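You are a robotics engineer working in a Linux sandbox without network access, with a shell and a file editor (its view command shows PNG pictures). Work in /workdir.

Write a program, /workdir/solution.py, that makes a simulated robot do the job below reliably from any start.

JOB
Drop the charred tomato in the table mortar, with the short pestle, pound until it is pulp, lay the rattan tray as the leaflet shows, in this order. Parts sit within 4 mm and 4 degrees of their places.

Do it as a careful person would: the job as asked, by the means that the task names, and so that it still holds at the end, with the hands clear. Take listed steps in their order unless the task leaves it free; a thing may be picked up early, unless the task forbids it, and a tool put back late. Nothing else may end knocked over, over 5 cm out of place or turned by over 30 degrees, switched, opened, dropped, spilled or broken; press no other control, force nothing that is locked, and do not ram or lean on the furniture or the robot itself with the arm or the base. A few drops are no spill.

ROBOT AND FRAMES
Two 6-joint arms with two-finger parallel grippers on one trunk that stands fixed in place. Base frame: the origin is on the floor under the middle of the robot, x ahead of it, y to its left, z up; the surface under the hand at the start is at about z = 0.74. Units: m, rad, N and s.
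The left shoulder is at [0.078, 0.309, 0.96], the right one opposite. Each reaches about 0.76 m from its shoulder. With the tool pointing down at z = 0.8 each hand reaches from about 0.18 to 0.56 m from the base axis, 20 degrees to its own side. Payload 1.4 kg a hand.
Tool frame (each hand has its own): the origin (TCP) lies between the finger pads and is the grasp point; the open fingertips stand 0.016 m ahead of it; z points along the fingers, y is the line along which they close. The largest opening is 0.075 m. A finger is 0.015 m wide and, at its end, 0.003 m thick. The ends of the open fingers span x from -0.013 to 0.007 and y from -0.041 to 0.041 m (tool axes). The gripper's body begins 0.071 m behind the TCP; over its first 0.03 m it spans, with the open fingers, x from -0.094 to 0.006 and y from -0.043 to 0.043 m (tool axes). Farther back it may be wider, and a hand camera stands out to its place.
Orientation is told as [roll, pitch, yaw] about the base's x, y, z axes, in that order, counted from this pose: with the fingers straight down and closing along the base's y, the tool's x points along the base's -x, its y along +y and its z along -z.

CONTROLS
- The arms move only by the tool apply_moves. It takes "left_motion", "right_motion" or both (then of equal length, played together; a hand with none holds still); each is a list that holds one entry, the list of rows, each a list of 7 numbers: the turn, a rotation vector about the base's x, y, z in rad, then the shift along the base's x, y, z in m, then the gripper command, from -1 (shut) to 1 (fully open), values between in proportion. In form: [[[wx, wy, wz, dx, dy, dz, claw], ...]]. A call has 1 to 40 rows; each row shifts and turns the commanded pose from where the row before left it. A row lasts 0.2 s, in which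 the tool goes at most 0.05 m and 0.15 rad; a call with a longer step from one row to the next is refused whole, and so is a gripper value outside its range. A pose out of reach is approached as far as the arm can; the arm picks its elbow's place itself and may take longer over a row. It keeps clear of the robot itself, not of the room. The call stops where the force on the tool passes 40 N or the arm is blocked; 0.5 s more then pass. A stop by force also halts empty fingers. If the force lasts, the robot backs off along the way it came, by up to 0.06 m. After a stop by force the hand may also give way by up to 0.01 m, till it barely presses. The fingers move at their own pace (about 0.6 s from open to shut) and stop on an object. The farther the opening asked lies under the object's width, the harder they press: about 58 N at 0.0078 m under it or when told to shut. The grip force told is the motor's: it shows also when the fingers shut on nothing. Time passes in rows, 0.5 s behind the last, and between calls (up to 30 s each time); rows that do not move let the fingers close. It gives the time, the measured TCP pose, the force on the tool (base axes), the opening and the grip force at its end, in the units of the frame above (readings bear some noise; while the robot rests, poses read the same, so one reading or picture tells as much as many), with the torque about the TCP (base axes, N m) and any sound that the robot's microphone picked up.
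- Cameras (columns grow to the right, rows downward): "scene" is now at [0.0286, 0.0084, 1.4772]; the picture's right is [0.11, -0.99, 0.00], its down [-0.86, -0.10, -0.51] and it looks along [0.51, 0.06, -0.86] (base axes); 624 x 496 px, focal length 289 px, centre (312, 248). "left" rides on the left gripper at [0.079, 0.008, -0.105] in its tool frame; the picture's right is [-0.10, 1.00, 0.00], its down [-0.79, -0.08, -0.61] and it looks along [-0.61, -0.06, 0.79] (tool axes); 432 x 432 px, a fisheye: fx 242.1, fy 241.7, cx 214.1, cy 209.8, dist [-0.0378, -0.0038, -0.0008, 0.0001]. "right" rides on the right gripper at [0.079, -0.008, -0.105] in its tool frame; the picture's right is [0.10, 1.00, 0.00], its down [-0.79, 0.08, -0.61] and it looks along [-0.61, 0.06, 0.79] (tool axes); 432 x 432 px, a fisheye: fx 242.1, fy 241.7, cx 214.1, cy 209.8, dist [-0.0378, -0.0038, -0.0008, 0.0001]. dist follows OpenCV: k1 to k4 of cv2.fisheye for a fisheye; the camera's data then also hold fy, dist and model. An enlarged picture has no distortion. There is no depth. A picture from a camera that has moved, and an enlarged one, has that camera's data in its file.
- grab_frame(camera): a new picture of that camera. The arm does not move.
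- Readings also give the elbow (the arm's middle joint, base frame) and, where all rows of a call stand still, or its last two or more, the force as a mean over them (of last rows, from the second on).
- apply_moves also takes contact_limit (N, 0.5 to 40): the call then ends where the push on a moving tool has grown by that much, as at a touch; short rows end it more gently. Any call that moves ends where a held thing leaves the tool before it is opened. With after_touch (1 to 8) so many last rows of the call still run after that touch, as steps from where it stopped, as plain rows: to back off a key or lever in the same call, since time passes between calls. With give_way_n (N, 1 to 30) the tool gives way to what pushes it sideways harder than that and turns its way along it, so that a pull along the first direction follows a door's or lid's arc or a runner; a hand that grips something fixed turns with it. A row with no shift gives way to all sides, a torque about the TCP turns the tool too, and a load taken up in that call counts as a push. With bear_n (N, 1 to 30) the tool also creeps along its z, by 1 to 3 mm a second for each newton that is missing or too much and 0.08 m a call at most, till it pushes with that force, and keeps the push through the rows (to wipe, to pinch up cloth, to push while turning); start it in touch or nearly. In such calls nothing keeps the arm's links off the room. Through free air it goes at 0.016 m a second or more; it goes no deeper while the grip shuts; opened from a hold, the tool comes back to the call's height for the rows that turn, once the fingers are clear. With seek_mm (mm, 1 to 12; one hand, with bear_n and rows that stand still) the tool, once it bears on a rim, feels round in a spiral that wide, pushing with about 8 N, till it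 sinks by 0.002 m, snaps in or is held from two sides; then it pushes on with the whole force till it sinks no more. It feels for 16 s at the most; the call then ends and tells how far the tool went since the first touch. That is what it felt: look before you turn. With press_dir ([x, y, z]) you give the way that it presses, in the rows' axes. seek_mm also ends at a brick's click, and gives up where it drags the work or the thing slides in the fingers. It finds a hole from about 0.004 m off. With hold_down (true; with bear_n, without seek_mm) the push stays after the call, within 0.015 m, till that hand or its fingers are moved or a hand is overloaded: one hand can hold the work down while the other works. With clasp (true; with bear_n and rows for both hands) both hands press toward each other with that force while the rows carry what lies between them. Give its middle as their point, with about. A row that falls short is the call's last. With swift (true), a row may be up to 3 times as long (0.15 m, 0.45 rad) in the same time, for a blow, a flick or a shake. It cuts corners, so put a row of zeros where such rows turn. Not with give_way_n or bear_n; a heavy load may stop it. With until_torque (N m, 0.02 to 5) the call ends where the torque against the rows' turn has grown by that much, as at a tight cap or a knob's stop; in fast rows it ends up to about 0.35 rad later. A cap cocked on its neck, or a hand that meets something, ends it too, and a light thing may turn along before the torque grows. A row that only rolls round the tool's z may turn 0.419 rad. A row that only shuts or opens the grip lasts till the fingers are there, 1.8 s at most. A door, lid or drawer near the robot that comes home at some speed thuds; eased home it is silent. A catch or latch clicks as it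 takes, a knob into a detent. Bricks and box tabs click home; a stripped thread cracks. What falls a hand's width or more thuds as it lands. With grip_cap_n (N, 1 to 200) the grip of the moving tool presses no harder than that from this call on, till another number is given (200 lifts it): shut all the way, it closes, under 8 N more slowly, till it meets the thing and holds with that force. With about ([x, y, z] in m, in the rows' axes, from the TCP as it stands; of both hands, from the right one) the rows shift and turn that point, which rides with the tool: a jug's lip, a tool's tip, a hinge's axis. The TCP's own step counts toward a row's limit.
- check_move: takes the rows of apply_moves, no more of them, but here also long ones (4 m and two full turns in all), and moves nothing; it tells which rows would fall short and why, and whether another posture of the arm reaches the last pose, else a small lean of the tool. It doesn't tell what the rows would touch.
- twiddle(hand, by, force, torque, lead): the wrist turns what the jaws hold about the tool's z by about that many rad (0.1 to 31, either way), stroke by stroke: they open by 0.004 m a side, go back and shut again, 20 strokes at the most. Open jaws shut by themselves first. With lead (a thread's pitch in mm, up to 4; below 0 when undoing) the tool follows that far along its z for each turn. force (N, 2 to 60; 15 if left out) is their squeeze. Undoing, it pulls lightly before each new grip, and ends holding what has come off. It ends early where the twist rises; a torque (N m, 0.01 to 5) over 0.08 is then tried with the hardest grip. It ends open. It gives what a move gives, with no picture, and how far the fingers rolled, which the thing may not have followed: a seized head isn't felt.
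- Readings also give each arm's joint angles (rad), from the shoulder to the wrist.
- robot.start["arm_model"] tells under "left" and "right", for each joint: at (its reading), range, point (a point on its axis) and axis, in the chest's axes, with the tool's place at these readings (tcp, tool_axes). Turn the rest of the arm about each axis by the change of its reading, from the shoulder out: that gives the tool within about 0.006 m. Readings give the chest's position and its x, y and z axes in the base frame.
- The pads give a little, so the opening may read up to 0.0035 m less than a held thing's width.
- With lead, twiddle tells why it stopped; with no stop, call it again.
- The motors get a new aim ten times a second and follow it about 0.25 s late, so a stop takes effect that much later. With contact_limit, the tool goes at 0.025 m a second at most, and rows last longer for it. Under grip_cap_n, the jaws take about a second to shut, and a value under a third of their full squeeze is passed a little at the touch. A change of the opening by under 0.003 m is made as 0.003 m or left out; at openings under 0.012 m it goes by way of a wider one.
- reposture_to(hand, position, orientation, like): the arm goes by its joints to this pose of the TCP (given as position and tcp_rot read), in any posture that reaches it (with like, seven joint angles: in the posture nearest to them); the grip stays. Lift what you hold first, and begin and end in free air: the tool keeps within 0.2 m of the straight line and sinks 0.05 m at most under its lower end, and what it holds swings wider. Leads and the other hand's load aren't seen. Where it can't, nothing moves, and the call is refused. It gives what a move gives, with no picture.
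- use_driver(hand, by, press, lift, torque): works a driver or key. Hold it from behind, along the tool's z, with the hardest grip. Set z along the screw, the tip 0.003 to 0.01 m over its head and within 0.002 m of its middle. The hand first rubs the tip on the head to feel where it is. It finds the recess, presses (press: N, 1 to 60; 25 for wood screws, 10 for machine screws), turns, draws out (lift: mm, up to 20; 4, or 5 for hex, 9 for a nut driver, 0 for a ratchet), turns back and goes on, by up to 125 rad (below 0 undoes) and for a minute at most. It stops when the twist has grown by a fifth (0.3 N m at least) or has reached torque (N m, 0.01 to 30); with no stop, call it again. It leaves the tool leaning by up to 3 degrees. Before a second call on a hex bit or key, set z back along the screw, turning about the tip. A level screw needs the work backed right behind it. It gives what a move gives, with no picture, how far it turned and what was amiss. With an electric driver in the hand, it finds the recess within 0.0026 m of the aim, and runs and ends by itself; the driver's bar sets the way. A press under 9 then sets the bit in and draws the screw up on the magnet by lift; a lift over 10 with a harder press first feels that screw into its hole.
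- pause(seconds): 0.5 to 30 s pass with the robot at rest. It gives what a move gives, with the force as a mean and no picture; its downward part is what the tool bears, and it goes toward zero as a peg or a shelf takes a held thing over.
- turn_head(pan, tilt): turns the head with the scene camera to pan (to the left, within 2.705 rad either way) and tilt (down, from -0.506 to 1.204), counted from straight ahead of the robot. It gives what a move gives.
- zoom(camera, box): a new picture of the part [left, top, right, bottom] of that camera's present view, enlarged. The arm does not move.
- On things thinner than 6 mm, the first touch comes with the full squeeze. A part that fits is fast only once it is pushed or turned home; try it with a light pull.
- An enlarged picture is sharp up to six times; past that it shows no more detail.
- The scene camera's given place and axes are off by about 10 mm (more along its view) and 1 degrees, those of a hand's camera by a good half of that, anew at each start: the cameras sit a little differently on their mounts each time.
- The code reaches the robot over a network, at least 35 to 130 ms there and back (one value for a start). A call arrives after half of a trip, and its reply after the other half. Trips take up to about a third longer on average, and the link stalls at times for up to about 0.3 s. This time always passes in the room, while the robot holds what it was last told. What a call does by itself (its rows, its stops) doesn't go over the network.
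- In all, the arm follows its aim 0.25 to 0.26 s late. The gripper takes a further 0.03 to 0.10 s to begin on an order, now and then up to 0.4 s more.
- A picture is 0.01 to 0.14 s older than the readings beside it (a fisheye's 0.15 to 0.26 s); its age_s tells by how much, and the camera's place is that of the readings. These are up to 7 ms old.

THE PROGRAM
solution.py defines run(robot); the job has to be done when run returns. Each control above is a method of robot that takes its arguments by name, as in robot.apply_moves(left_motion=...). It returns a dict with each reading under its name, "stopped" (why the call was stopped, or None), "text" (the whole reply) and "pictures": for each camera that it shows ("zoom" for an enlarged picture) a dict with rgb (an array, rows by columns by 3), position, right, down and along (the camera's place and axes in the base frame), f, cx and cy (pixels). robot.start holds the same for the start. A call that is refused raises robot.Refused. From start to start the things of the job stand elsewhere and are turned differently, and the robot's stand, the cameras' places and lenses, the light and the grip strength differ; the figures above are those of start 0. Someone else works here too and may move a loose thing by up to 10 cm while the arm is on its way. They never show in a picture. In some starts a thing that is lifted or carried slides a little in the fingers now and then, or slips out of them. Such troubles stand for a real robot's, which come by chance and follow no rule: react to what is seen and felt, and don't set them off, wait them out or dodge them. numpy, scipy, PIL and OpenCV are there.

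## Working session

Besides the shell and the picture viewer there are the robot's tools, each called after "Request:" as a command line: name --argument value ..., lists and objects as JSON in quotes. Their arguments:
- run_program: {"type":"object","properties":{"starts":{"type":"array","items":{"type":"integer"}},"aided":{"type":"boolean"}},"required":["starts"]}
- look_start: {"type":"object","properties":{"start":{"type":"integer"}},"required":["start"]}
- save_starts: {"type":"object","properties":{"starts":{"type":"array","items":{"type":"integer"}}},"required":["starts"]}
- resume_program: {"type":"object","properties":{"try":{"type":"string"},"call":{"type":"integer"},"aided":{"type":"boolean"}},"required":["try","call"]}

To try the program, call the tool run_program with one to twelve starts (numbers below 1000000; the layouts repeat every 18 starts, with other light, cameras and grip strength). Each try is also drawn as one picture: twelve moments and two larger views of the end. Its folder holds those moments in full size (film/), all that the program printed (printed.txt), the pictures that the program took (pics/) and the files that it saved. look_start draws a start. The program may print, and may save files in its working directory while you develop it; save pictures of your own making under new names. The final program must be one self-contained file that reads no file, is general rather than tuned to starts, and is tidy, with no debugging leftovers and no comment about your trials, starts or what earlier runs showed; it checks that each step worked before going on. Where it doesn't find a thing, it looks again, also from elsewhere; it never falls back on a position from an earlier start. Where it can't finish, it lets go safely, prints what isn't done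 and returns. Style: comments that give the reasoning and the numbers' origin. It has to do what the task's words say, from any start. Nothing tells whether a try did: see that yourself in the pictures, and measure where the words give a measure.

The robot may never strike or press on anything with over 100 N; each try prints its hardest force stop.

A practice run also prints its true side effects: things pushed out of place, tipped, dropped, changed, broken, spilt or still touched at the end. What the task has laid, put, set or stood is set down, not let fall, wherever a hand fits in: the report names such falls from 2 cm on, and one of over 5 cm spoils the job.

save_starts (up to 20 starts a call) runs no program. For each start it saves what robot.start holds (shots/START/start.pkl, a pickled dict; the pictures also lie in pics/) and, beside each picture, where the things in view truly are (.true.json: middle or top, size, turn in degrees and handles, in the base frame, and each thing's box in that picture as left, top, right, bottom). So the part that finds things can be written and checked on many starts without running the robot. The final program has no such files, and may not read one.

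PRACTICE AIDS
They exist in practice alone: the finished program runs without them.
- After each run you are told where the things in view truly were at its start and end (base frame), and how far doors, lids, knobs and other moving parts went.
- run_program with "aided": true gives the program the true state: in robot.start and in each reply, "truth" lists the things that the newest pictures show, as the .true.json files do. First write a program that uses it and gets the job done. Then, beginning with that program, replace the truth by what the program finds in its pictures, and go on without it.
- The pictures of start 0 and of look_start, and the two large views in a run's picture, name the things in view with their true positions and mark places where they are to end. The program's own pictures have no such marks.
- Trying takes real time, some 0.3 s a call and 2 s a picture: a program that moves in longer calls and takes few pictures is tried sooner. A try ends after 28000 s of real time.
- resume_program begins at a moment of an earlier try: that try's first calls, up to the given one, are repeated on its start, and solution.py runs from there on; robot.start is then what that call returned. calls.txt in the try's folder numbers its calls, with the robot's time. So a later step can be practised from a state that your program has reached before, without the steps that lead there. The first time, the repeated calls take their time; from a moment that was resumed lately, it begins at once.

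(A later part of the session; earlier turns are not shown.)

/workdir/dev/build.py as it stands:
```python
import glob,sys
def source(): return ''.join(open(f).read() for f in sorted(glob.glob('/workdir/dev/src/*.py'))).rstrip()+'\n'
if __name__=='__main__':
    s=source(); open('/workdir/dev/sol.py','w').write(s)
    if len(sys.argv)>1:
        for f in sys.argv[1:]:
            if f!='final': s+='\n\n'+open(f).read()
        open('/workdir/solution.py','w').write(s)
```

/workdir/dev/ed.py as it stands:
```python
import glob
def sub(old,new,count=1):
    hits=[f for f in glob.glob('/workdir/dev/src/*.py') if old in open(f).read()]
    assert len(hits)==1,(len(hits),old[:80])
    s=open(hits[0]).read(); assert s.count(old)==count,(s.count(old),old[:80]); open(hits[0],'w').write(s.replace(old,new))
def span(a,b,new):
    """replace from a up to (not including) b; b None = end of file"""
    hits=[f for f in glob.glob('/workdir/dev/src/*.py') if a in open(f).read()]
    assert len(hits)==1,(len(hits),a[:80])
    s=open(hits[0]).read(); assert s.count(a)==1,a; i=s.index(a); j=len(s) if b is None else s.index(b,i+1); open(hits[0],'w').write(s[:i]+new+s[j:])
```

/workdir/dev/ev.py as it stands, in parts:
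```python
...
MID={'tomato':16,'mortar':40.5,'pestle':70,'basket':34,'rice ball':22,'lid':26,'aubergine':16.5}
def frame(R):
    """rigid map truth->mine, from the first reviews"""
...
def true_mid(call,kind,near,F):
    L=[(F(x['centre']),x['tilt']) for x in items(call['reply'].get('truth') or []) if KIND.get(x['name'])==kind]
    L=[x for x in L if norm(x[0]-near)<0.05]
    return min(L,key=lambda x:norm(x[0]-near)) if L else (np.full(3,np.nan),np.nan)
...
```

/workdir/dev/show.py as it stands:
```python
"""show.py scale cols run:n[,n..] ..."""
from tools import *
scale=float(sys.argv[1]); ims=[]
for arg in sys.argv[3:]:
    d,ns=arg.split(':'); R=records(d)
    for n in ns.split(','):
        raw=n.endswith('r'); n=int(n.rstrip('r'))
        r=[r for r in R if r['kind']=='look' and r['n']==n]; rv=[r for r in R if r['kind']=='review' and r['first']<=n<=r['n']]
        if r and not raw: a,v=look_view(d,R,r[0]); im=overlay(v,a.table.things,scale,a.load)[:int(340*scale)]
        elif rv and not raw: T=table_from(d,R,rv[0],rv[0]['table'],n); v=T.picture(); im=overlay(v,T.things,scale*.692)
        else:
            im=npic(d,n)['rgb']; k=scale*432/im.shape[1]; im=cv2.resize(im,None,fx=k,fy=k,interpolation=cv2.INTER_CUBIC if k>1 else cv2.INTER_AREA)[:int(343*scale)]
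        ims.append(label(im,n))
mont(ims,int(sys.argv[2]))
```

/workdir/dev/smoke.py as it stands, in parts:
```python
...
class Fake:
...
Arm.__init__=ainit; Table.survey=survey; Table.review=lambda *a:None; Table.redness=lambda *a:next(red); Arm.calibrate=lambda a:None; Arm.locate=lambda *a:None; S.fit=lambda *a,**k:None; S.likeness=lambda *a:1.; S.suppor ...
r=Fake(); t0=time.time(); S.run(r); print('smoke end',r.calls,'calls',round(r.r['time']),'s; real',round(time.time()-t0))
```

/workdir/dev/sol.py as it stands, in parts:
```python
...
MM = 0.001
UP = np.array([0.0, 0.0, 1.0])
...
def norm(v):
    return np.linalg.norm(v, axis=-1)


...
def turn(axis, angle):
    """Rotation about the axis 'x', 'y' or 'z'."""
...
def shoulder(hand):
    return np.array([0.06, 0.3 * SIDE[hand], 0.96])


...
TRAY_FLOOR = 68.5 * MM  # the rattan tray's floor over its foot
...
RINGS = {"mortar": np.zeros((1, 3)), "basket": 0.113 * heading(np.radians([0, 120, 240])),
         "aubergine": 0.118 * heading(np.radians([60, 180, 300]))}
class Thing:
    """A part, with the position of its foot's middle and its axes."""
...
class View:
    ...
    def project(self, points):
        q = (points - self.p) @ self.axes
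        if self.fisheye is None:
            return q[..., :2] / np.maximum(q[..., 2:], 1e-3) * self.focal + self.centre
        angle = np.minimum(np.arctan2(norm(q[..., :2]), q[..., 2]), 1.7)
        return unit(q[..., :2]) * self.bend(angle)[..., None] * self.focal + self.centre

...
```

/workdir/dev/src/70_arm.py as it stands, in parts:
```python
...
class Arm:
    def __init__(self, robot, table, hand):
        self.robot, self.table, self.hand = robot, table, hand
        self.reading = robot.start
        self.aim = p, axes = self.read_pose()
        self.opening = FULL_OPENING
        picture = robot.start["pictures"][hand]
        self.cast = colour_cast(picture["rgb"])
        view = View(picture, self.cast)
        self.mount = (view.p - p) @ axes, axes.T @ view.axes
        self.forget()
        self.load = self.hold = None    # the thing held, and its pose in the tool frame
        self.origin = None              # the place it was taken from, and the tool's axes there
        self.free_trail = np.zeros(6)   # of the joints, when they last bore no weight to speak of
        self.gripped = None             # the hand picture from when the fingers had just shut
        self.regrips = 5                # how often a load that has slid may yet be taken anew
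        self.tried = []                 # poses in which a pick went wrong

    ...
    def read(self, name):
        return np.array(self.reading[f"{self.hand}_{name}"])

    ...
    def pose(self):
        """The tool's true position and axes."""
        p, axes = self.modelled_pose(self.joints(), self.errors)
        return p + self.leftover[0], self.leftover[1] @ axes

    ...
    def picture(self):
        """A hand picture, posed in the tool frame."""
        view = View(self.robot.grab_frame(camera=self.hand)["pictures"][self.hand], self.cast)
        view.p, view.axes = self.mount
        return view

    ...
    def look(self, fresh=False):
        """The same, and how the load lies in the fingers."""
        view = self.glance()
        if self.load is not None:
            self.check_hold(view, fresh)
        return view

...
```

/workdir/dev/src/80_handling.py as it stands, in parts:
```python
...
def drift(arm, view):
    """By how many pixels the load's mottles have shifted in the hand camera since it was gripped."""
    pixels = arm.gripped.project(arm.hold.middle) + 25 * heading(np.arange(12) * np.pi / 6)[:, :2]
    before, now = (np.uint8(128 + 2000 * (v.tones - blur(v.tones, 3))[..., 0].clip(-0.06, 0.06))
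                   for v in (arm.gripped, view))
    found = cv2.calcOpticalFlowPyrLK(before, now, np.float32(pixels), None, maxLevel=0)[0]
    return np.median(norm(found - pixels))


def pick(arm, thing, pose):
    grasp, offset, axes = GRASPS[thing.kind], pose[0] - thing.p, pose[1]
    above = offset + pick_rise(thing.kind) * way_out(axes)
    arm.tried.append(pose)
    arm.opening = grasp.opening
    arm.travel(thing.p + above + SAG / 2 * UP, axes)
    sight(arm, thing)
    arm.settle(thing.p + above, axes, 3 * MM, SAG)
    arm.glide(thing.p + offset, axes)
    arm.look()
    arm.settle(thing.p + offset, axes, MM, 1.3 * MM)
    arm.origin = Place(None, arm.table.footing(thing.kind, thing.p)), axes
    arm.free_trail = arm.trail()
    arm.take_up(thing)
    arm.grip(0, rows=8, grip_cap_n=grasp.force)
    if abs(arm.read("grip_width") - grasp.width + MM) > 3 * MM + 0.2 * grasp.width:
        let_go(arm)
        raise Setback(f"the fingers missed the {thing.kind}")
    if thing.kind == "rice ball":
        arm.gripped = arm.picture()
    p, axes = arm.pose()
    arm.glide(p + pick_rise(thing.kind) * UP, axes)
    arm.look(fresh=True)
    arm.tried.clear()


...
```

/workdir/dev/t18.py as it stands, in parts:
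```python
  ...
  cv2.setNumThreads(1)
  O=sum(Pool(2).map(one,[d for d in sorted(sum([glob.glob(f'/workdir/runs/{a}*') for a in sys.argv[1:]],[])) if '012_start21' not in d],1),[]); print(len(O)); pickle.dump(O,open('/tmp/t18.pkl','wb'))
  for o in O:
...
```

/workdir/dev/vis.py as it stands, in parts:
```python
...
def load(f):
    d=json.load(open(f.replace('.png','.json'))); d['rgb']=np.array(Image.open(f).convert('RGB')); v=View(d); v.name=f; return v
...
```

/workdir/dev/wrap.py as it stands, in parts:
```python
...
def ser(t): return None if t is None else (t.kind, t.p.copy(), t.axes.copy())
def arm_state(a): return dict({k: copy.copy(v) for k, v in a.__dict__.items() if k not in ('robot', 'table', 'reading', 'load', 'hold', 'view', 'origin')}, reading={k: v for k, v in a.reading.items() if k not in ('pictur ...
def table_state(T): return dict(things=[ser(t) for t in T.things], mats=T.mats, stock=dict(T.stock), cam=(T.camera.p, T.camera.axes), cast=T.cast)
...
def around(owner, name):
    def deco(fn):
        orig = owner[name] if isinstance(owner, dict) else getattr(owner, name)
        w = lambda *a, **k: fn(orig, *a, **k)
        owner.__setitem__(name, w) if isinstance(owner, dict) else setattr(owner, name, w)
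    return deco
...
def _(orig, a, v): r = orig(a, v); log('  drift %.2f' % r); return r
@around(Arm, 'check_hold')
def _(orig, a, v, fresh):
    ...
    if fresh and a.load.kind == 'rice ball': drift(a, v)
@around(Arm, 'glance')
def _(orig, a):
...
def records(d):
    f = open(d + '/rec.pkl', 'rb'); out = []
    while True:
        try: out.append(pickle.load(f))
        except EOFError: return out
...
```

```bash
cd /workdir/dev; sed -i "s/'view', 'origin')/'gripped', 'origin')/" wrap.py; python - <<'EOF'
s=open('/workdir/dev/smoke.py').read()
s=s.replace("r=Fake();","del sys.modules['solution']; sys.path.pop(0)  # as under the runner, its classes can't be pickled\nr=Fake();")
open('/workdir/dev/smoke.py','w').write(s)
EOF
cat /tmp/smoke_out.txt | cut -c1-160; python chk.py 015; grep -h drift ../runs/015*/log.txt
```

```text
== seed 1
      5 Trying again: trouble.
      1 smoke end 315 calls 644 s; real 103
== seed 2
      8 Trying again: trouble.
      1 smoke end 351 calls 713 s; real 279
== seed 3
      1 Giving up: too many attempts at one step.
      1 Not done: a lid on each basket.
      1 Not done: a rice ball in each basket.
     11 Trying again: no arm can bring the rice ball to its place.
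      5 Trying again: trouble.
      1 smoke end 204 calls 422 s; real 517
== seed 4
      1 Giving up: too many attempts at one step.
      1 Not done: a lid on each basket.
      1 Not done: a rice ball in each basket.
     13 Trying again: no arm can bring the rice ball to its place.
      3 Trying again: trouble.
      1 smoke end 178 calls 393 s; real 248
== seed 5
      1 Giving up: too many attempts at one step.
      1 Not done: a basket in each large ring.
      1 Not done: a lid on each basket.
      1 Not done: a rice ball in each basket.
      1 Not done: an aubergine in each small ring.
      1 Not done: the mortar in the tray's middle ring.
      1 Not done: the tomato in the mortar.
      1 Not done: the tomato pounded to pulp.
      7 Trying again: a tomato is not to be seen.
      5 Trying again: trouble.
      1 smoke end 68 calls 232 s; real 6
== seed 6
      1 Giving up: the basket cannot be set down as it is held.
      1 Giving up: the left arm has no clear way.
      1 Not done: a basket in each large ring.
      1 Not done: a lid on each basket.
      1 Not done: a rice ball in each basket.
      1 Trying again: the basket cannot be set down as it is held.
      2 Trying again: the left arm has no clear way.
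     19 Trying again: trouble.
      1 smoke end 302 calls 591 s; real 67
015_start25 mor(1,3) aub(0,1)(-2,-0)(0,0) bas(3,-2)(-0,0)(1,-0) ric lid
015_start27 mor(2,0) aub(-0,-0)(1,-1)(2,1) bas(-1,0)(-1,-1)(1,-1) ric lid
015_start28 mor(0,1) aub(-1,-1)(1,0)(1,-1) bas(2,-1)(2,-2)(0,-0) ric lid
015_start34 mor(-2,1) aub(1,1)(0,1)(-1,1) bas(1,-2)(-0,-1)(-0,-0) ric lid
015_start35 mor(-1,0) aub(-1,1)(-1,1)(0,0) bas(-1,1)(-0,0)(1,-0) ric lid
015_start36 mor(-2,0) aub(0,-0)(1,-0)(-0,1) bas(1,-2)(-2,-1)(-2,1) ric lid
015_start37 mor(1,1) aub(0,-0)(0,1)(1,0) bas(0,-1)(0,-1)(-1,-1) ric lid
015_start38 mor(0,1) aub(-1,1)(-1,-1)(-2,-0) bas(2,0)(-0,-2)(-1,1) ric lid
015_start39 mor(-2,2) aub(1,-1)(-0,2)(-2,-2) bas(-1,-1)(0,-1)(-1,1) ric lid
015_start40 mor(1,0) aub(1,-0)(1,-0)(0,0) bas(2,-2)(0,-1)(-0,-0) ric lid
323 519   drift 0.31
311 494   drift 0.81
389 615   drift 0.11
306 519   drift 1.16
312 507   drift 0.35
318 543   drift 0.08
317 508   drift 0.75
344 560   drift 0.21
316 505   drift 0.44
350 560   drift 0.32
```

```bash
cd /workdir/dev; python b2.py basket 015 | awk 'NR%3==1'; for s in 25 28 40; do grep -A22 "PICK left basket" ../runs/015_start$s/log.txt | head -23 | tail -12; done; python b2.py mortar 015
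```

```text
25 250 l41 pre(-0.3,1.1,-0.0) *(0.4,0.4,-1.6) (-0.2,0.0,-0.8) (-0.1,0.3,-0.3) end(-0.9,0.7,-0.3)
27 245 l32 pre(2.1,0.5,1.2) *(0.6,0.3,-2.0) (-0.0,-0.3,-0.8) (-0.9,0.4,-1.4) end(-0.1,-0.1,-1.0)
28 311 l41 pre(-1.3,2.1,-0.8) *(0.5,0.6,-1.6) (-0.4,1.2,-0.5) (-0.3,0.1,-0.4) end(-0.4,0.3,0.4)
34 230 l35 pre(1.8,1.1,0.9) *(1.3,1.2,-2.1) (0.5,0.6,-0.1) (-0.4,0.5,-1.3) end(-0.5,-0.8,-2.6)
35 245 l26 pre(1.4,-0.1,3.3) *(-0.5,0.9,-0.7) *(-0.7,0.6,0.2) (-0.7,0.9,0.3) end(-0.3,-0.3,0.4)
36 248 l47 pre(-1.4,2.2,-1.1) *(0.9,0.6,-2.7) (0.5,-0.0,-1.1) (0.3,-0.0,-0.9) end(1.5,-1.0,-0.2)
37 254 l32 pre(2.4,0.7,3.1) *(-0.0,0.7,0.3) (-0.9,-0.1,0.2) (-0.1,-0.2,0.2) end(-0.7,-0.6,-0.4)
38 274 l41 pre(-0.1,2.1,-1.1) *(0.9,0.7,-2.4) (-0.4,0.4,-0.5) (-0.4,0.7,-1.0) end(0.3,0.1,-0.8)
39 252 l26 pre(1.2,-0.9,3.9) *(-0.6,0.4,1.8) (-0.1,0.1,0.2) (-0.8,0.3,0.3) end(-1.0,-0.8,-0.2)
40 272 l30 pre(2.2,0.2,1.8) *(0.6,0.6,-0.8) (1.7,0.5,-0.6) (1.0,-0.0,0.2) end(1.6,0.1,-0.2)
252 408   gripped w 6.0 f 25.7
252 408   look [-0.1  0.8  0.4] [-0.   0.1  0.1] held [-0.  0.  0.] [0. 0. 0.] lean 0.0
254 410   gripped w 6.0 f 25.7
254 410   look [ 0.1 -0.3 -0.3] [-0.1  0.1 -0.1] held [-0.  0. -0.] [0. 0. 0.] lean 0.4
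255 412   settle 1 [-1.2  1.5 -2.2] [-0.3  0.7 -2.5] ang 0.4
259 416   lower 4 [ 2.  -1.4  0.3] F [ 2.3 -0.8  3.5]
260 417   release off [ 3.  -2.5  0.8] lean 0.8 F [-2.8  1.1  0.5]
266 427 review
266 427 DONE basket [ 2.8 -2.2 -0. ]
266 427 PICK left basket [566.9 332.1 745. ] tilt 27
268 433   look [ 0.3 -0.1 -0.3] [-0.  -0.1  0. ]
268 433   sight basket [-0.2 -0.5  0. ]
313 490   gripped w 5.9 f 27.3
313 490   look [ 0.   1.2 -0.1] [0.1 0.1 0.1] held [-0.  0. -0.] [0. 0. 0.] lean 0.5
315 492   gripped w 5.9 f 27.1
315 492   look [ 0.1  0.  -0.7] [ 0.   0.2 -0.1] held [-0.  0. -0.] [0. 0. 0.] lean 0.8
316 494   settle 1 [ -3.4   1.5 -11.1] [-0.9  0.4  0.4] ang 0.4
320 498   lower 4 [ 1.4 -0.4 -0.4] F [ 2.5 -0.8  1.6]
321 499   release off [ 2.5 -1.1  0.1] lean 0.8 F [-0.5 -0.6 -0.4]
327 508 review
327 508 DONE basket [ 2.1 -1.7 -0. ]
327 508 PICK left basket [532.4 346.9 745. ] tilt 27
329 514   look [ 0.1  0.6 -0.1] [-0.2 -0.2 -0. ]
329 514   sight basket [-0.5 -0.4  0. ]
274 447   gripped w 4.3 f 27.3
274 447   look [-0.2  0.9 -0. ] [-0.1  0.2 -0. ] held [-0. -0. -0.] [0. 0. 0.] lean 1.9
276 449   gripped w 4.3 f 26.7
276 449   look [ 0.2 -0.3 -0.1] [0.  0.1 0.1] held [-0. -0. -0.] [0. 0. 0.] lean 0.5
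277 450   settle 1 [ 1.4 -0.6  2.3] [-0.9  0.3  0.3] ang 0.3
281 455   lower 4 [ 1.4 -0.5 -0.2] F [ 3.2 -0.8  1.6]
282 456   release off [ 3.3 -1.6  1.7] lean 1.3 F [-0.4  0.3 -0.6]
288 465 review
288 465 DONE basket [ 2.5 -2.1 -0. ]
288 465 PICK left basket [549.1 356.  745. ] tilt 27
290 470   look [0.5 0.8 0.3] [ 0.  -0.1  0.1]
290 470   sight basket [-0.5 -0.5  0. ]
25 123 r23 pre(3.8,-2.4,6.3) *(-0.1,0.4,1.5) (0.0,0.3,0.9) (0.6,0.1,1.2) end(0.5,0.7,2.0)
27 121 r26 pre(2.6,3.6,7.2) *(-0.4,-0.1,1.0) *(0.9,0.2,0.8) (0.7,-0.0,1.2) end(0.8,1.9,2.6)
28 159 r28 pre(1.1,-2.7,7.2) *(-0.5,1.1,1.8) (-0.1,0.8,1.9) (-0.4,1.2,1.9) end(0.7,1.4,2.6)
34 116 r26 pre(2.0,3.1,5.3) *(-0.1,-0.1,-0.1) (0.3,0.7,0.8) (-0.1,0.5,0.3) end(0.8,1.9,2.7)
35 118 r24 pre(4.2,3.2,7.9) *(0.3,-0.7,0.7) (0.7,0.5,0.5) (0.2,0.3,0.7) end(0.7,0.7,4.0)
36 128 r28 pre(1.8,-0.4,5.2) *(0.4,1.2,1.3) (0.5,0.6,0.8) (-0.3,0.9,0.9) end(1.1,1.5,3.2)
37 120 r26 pre(1.8,4.5,7.6) *(0.8,0.1,0.4) *(0.8,0.1,1.1) (1.6,0.4,0.4) end(1.8,2.5,2.8)
38 127 r26 pre(2.6,2.5,3.9) *(0.2,0.8,-0.5) (0.0,0.9,0.8) (0.4,1.2,0.0) end(0.7,0.7,3.7)
39 118 r24 pre(3.2,3.6,5.9) *(0.4,0.1,-0.7) (1.4,0.6,-0.5) *(4.0,2.3,0.5) end(4.5,3.7,2.3)
40 123 r26 pre(5.3,0.2,6.7) *(1.6,-3.4,-0.1) (1.7,-1.9,0.2) (1.8,-1.2,0.9) end(1.7,-1.3,3.0)
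```

```bash
cd /workdir/dev; cat > /tmp/e.py <<'EOF'
import sys; sys.path.insert(0,'/workdir/dev')
from ed import *
sub('''    if thing.kind == "rice ball":
        arm.gripped = arm.picture()
''','')
sub('    arm.look(fresh=True)\n','    arm.lifted = arm.look(fresh=True)\n')
sub('self.gripped = None             # the hand picture from when the fingers had just shut','self.lifted = None              # the hand picture from when the load had just been lifted')
sub('since it was gripped."""\n    pixels = arm.gripped.project(arm.hold.middle)','since it was lifted."""\n    pixels = view.project(arm.load.middle)')
sub('(arm.gripped, view)','(arm.lifted, view)')
EOF
python /tmp/e.py; sed -i "s/'gripped', 'origin')/'lifted', 'origin')/" wrap.py; python - <<'EOF'
s=open('/workdir/dev/wrap.py').read()
i=s.index("@around(Arm, 'check_hold')"); j=s.index("@around(Arm, 'glance')"); open('/workdir/dev/wrap.py','w').write(s[:i]+s[j:])
EOF
python build.py wrap.py; OMP_NUM_THREADS=1 timeout 100 python smoke.py 11 0.05 4; grep -vE "look|settle|gripped|sight|glance" /tmp/smoke/log.txt | tail -32 | cut -c1-150
```

```text
162 247   route room 7 at 7/59
163 254  PUT [403. 216. 745.]
170 266   lower 3 [-0.  -0.  -1.5] F [-0.2 -0.1  0. ]
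170 266   release off [-0.  -0.  -1.5] lean 0.0 F [-0.2 -0.1  0. ]
173 275 PICK right basket [403. 216. 745.] tilt 39
180 287  PUT [ 640.  -100.   808.5]
180 287   route room 7 at 52/57
187 298   lower 3 [-0.1 -0.  -1.5] F [-0.2 -0.1  0. ]
187 298   release off [-0.1 -0.  -1.5] lean 0.0 F [-0.2 -0.1  0. ]
190 306 DONE basket [-0.1 -0.   0. ]
190 306 PICK left basket [514. 201. 745.] tilt 27
197 315  PUT [470.5  -2.1 808.5]
204 324   lower 3 [-0.   0.  -1.5] F [ 0.8 -0.4 -0.1]
204 324   release off [-0.   0.  -1.5] lean 0.0 F [ 0.8 -0.4 -0.1]
207 331 DONE basket [-0.  0.  0.]
207 331 PICK left basket [625. 186. 745.] tilt 45
214 341  PUT [ 470.5 -197.9  808.5]
221 352   lower 3 [-0.   0.1 -1.5] F [ 0.8 -0.4 -0.1]
221 352   release off [-0.   0.1 -1.5] lean 0.0 F [ 0.8 -0.4 -0.1]
224 361 DONE basket [-0.   0.1  0. ]
224 361 PICK right rice ball [ 376. -522.  745.] tilt 42
231 371  PUT [ 639.9 -100.   820.5]
233 378   drift 0.00
240 384   lower 5 [-0.1 -0.  -1.5] F [-0.2 -0.1  0. ]
243 385   release off [-0. -0. 31.] lean 0.0 F [-0.2 -0.1  0. ]
245 388   !! trouble []
245 388 SETBACK trouble
245 388   route room 13 at 3/53
246 393 SETBACK no arm can bring the rice ball to its place
246 393 SETBACK no arm can bring the rice ball to its place
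246 393 SETBACK no arm can bring the rice ball to its place
246 393 SETBACK no arm can bring the rice ball to its place
```

```bash
cd /workdir/dev; cat > t19.py <<'EOF'
"""modelled (and true) offset of a load from its ring, call by call, from the last look on; radial, tangential, up"""
from ev import *
f=lambda v:'('+','.join('%.0f'%(x*1e3) for x in v)+')'
kind=sys.argv[1]; lo=float(sys.argv[2])
for d in sorted(sum([glob.glob(f'/workdir/runs/{a}*') for a in sys.argv[3:]],[])):
  R=records(d); F=frame(R); calls={r['n']:r for r in R if r['kind']=='call'}; looks=[r for r in R if r['kind']=='look']
  for r,nx in zip(looks,looks[1:]+[None]):
    st=r['arm']; p,ax=r['pose']
    if st['hold'] and st['hold'][0]==kind and (nx is None or not nx['arm']['hold']) and np.degrees(np.arccos(-ax[2,2]))>lo:
        h=st['hand']; tray=Thing(*r['table']['things'][0]); ring=min((tray.p+tray.axes@m+TRAY_FLOOR*UP for m in RINGS[kind]),key=lambda x:norm(x-p))
        if norm((ring-p)[:2])>0.07: continue
        Rz=turn('z',np.arctan2(*(p-shoulder(h))[1::-1])); line=f"{d[23:]} {r['n']} {h[0]}{np.degrees(np.arccos(-ax[2,2])):.0f}"; n=r['n']+1; a=Arm.__new__(Arm); a.__dict__.update(st)
        while n in calls and h+'_motion' in calls[n]['args']:
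            m=np.array(calls[n]['args'][h+'_motion'][0]); a.reading=calls[n]['reply']; p,ax=a.pose(); e=p+ax@st['hold'][1]; tr,t=true_mid(calls[n],kind,e+MID[kind]*MM*UP,F)
            line+=f" | {f(m[:,3:6].sum(0)@Rz) if m[0,6]==-1 else 'OPEN'}>{f((e-ring)@Rz)}T{f((tr-ring-MID[kind]*MM*UP)@Rz)}{t}"
            if m[0,6]>-1 and len(m)!=4: break
            n+=1
        print(line.replace('-0','0'))
EOF
python t19.py basket 29 015; python t19.py mortar 0 015
```

```text
25 254 l41 | (1,-1,1)>(-1,1,10)T(0,1,9)0 | (0,0,-6)>(1,0,7)T(2,-1,7)0 | (-1,0,-6)>(1,-1,3)T(0,0,2)0 | (0,0,-4)>(3,0,1)T(2,0,-1)1 | (-2,0,-2)>(2,0,0)T(2,-1,0)1 | (5,-1,7)>(4,-1,1)T(2,0,0)1 | OPEN>(6,-1,2)T(4,-1,-1)0 | OPEN>(4,-2,33)T(4,-1,-1)0
27 249 l34 | (-2,0,-6)>(-2,1,9)T(-2,1,8)0 | (1,-1,3)>(4,-1,22)T(3,-1,21)2 | (-3,1,-8)>(0,-1,14)T(-1,-1,12)0 | (0,1,-6)>(0,0,7)T(-1,-1,7)0 | (0,0,-6)>(-1,0,1)T(-1,0,-1)0 | OPEN>(-1,0,-1)T(-1,-1,-1)0 | OPEN>(2,-1,46)T(-1,-1,-1)0
28 315 l41 | (3,0,10)>(-1,0,13)T(-1,0,13)1 | (1,0,-6)>(1,0,13)T(1,1,13)1 | (-1,0,-6)>(0,0,7)T(1,1,7)1 | (0,0,-6)>(1,0,3)T(1,1,3)1 | (-1,0,-4)>(2,0,0)T(1,0,0)1 | (3,0,6)>(3,0,0)T(2,0,0)1 | OPEN>(4,-1,3)T(2,0,-1)0 | OPEN>(6,0,43)T(2,0,-1)0
28 362 l30 | (2,-1,0)>(-1,1,11)T(-1,1,8)0 | (1,-1,1)>(0,-1,12)T(1,-1,10)0 | (0,1,1)>(-2,-1,12)T(-1,-1,10)0 | (1,1,1)>(0,0,13)T(0,0,11)0 | (0,0,-6)>(3,1,10)T(3,-1,7)0 | (-2,-1,-6)>(0,-1,2)T(0,-1,0)0 | (0,0,-4)>(1,0,1)T(2,-1,-1)0 | (-1,0,-3)>(1,0,1)T(2,-1,-1)0 | (-1,0,-3)>(2,0,1)T(1,0,-1)0 | (-1,0,-3)>(2,-1,1)T(1,0,-1)1 | (5,-1,10)>(2,0,2)T(2,-1,-1)1 | OPEN>(4,0,1)T(2,-1,-1)0 | OPEN>(3,-4,35)T(2,-1,-1)0
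34 234 l34 | (0,-1,-1)>(-2,0,6)T(-2,0,4)1 | (1,0,6)>(1,-1,13)T(0,-1,10)1 | (-1,1,0)>(-1,0,10)T(-2,-1,7)1 | (1,0,2)>(0,0,12)T(0,-1,10)1 | (0,0,-6)>(1,0,10)T(0,-1,7)1 | (-1,0,-6)>(0,0,2)T(0,-1,0)1 | (0,0,-3)>(0,0,1)T(0,-1,0)1 | (0,0,-3)>(1,0,2)T(0,-1,0)1 | (0,0,-3)>(0,1,1)T(0,-1,0)1 | (0,-1,-2)>(1,-1,1)T(0,-1,0)1 | (2,0,11)>(3,-1,4)T(2,-1,1)2 | OPEN>(3,-1,3)T(2,-1,-1)0 | OPEN>(4,-2,50)T(nan,nan,nan)nan
36 252 l47 | (2,-1,7)>(-1,0,10)T(0,0,9)1 | (1,0,2)>(2,0,17)T(2,-1,16)1 | (-1,0,-3)>(1,-1,17)T(1,-1,15)1 | (-1,1,-2)>(-2,-1,10)T(-1,-1,9)1 | (2,1,2)>(1,0,18)T(2,-1,17)1 | (-1,0,-6)>(1,0,12)T(1,-1,11)1 | (-1,0,-6)>(1,0,7)T(1,-1,7)1 | (0,0,-6)>(0,0,3)T(1,-1,2)1 | (0,0,-4)>(1,0,1)T(2,-1,0)2 | OPEN>(2,2,2)T(3,-3,-1)0 | OPEN>(2,2,34)T(2,-2,-1)0
37 258 l31 | (1,0,-6)>(0,0,6)T(0,0,5)0 | (0,0,-6)>(1,0,0)T(0,0,-1)0 | OPEN>(0,0,-1)T(0,0,-1)0 | OPEN>(-2,-1,43)T(0,0,-1)0
38 278 l42 | (-1,0,1)>(-1,0,9)T(0,1,8)1 | (1,0,-6)>(0,0,8)T(1,1,7)1 | (0,0,-6)>(1,0,4)T(1,1,3)1 | (-1,0,-6)>(2,0,1)T(2,1,0)1 | (2,1,8)>(2,1,1)T(2,1,0)1 | OPEN>(3,0,1)T(3,1,-1)0 | OPEN>(3,1,36)T(3,1,-1)0
40 276 l30 | (-1,0,-1)>(-1,0,13)T(0,0,13)1 | (1,0,-6)>(2,0,14)T(3,0,14)1 | (-2,0,-6)>(0,0,4)T(1,1,4)1 | (0,0,-5)>(1,0,1)T(2,0,1)1 | (-1,0,-3)>(1,0,0)T(2,0,0)1 | (4,0,5)>(4,0,2)T(4,0,1)2 | OPEN>(5,0,2)T(4,0,-1)0 | OPEN>(4,-1,39)T(4,0,-1)0
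25 127 r23 | (2,0,6)>(-1,0,11)T(0,1,12)0 | (1,0,-6)>(-1,1,7)T(0,1,8)0 | (0,-1,-6)>(0,1,4)T(0,1,5)0 | (0,-1,-5)>(3,0,3)T(3,1,4)1 | (-2,0,-4)>(2,0,0)T(1,1,1)1 | (-9,6,-17)>(1,1,-1)T(1,1,1)1 | OPEN>(1,1,-1)T(3,1,0)0 | OPEN>(2,7,43)T(3,1,0)0
27 125 r24 | (4,1,9)>(-2,0,14)T(-1,0,15)0 | (1,0,0)>(0,1,14)T(1,0,16)0 | (0,0,-6)>(0,0,10)T(1,0,11)1 | (0,0,-6)>(-2,0,4)T(-1,0,5)1 | (1,0,-5)>(2,0,4)T(2,0,5)1 | (-1,0,-5)>(0,0,0)T(1,0,1)1 | (-18,-5,-28)>(-1,-2,-2)T(1,0,1)1 | OPEN>(-1,-1,-2)T(2,-1,0)0 | OPEN>(-4,-7,31)T(2,-1,0)0
28 163 r28 | (2,-1,5)>(-1,0,14)T(-1,0,15)0 | (1,0,0)>(-2,0,14)T(-1,0,15)0 | (1,0,1)>(1,0,15)T(1,1,16)0 | (-1,0,0)>(1,0,14)T(1,1,15)0 | (-1,0,-6)>(-1,-1,8)T(-1,1,9)0 | (0,0,-6)>(-1,0,2)T(-1,1,3)0 | (1,0,-3)>(0,0,1)T(0,1,2)0 | (0,0,-3)>(1,0,-1)T(1,1,1)0 | (-17,4,-30)>(0,1,-2)T(0,2,1)1 | OPEN>(-1,0,-2)T(1,1,0)0 | OPEN>(-1,6,36)T(1,1,0)0
34 120 r24 | (1,2,7)>(-2,0,11)T(-2,1,11)1 | (1,0,3)>(1,0,15)T(1,2,16)0 | (0,0,-6)>(1,1,12)T(0,2,13)0 | (-1,-1,-6)>(-1,1,5)T(-1,2,6)0 | (0,-1,-6)>(0,0,0)T(0,2,1)0 | (-12,-7,-29)>(-2,0,-2)T(-1,2,1)0 | OPEN>(-2,0,-2)T(-1,2,0)0 | OPEN>(-2,-8,38)T(-1,2,0)0
35 122 r20 | (2,1,6)>(0,-1,14)T(0,-1,15)1 | (0,1,1)>(0,0,14)T(0,2,16)0 | (0,0,-6)>(-2,0,8)T(-1,1,10)0 | (1,0,-6)>(1,0,5)T(1,2,7)0 | (-1,0,-6)>(-1,1,-1)T(0,2,1)0 | (-10,-7,-28)>(-1,0,-3)T(-1,1,1)0 | OPEN>(-3,0,-6)T(-1,1,0)0 | OPEN>(0,-6,38)T(-1,1,0)0
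36 132 r28 | (3,-1,5)>(-3,0,9)T(-2,1,10)0 | (2,0,4)>(1,0,16)T(0,1,17)1 | (-1,0,-6)>(-1,0,9)T(-1,1,10)1 | (0,0,-6)>(1,0,7)T(1,2,9)1 | (-1,0,-6)>(-1,0,0)T(-1,1,1)1 | (-20,2,-35)>(-1,-1,-2)T(-1,1,1)1 | OPEN>(-1,-1,-2)T(-1,1,0)0 | OPEN>(-6,5,35)T(-1,1,0)0
37 124 r25 | (5,0,5)>(0,0,17)T(1,0,19)1 | (0,0,-6)>(1,0,13)T(2,1,15)1 | (-1,0,-6)>(-2,0,5)T(-1,0,6)0 | (1,0,-6)>(0,0,4)T(2,1,5)1 | (0,0,-5)>(0,0,0)T(1,0,1)1 | (-14,-8,-27)>(0,-2,-2)T(2,1,1)1 | OPEN>(0,-2,-2)T(2,1,0)0 | OPEN>(0,-9,37)T(2,1,0)0
38 131 r25 | (3,3,6)>(2,0,19)T(2,0,20)0 | (-1,0,-3)>(0,0,12)T(1,0,14)0 | (0,0,-6)>(-2,0,3)T(-1,1,4)1 | (2,0,-4)>(0,0,3)T(1,0,4)1 | (0,0,-5)>(0,0,-1)T(1,0,1)0 | (-14,-7,-31)>(0,0,-3)T(1,0,1)0 | OPEN>(1,0,-2)T(1,0,0)0 | OPEN>(1,-7,45)T(1,0,0)0
39 122 r23 | (4,4,5)>(0,1,15)T(4,4,15)0 | (0,-1,0)>(0,1,15)T(4,4,15)0 | (0,-1,0)>(0,0,15)T(3,4,15)1 | (0,0,-6)>(-2,0,8)T(1,4,8)1 | (1,0,-6)>(0,0,3)T(3,4,4)1 | (0,0,-5)>(-1,-1,0)T(2,3,1)1 | (-14,-3,-26)>(-3,-1,-1)T(1,3,1)1 | OPEN>(-3,-1,-1)T(1,3,0)0 | OPEN>(0,-5,46)T(1,3,0)0
40 127 r24 | (3,1,6)>(-3,0,10)T(-1,-1,11)1 | (2,0,3)>(0,0,12)T(1,-1,13)1 | (0,0,-6)>(-1,1,7)T(0,-1,7)1 | (1,-1,-6)>(-1,0,2)T(0,-1,2)1 | (1,0,-3)>(1,0,2)T(2,-1,2)1 | (0,0,-3)>(1,0,0)T(2,-1,1)0 | (-15,-6,-29)>(-1,0,-2)T(1,-1,1)0 | OPEN>(-1,0,-2)T(2,-2,0)0 | OPEN>(-4,-5,40)T(2,-2,0)0
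```

```bash
cd /workdir/dev; python show.py 1.45 3 015_start39:118,120,122 015_start40:123,125,127
```

```text
(no output)
```

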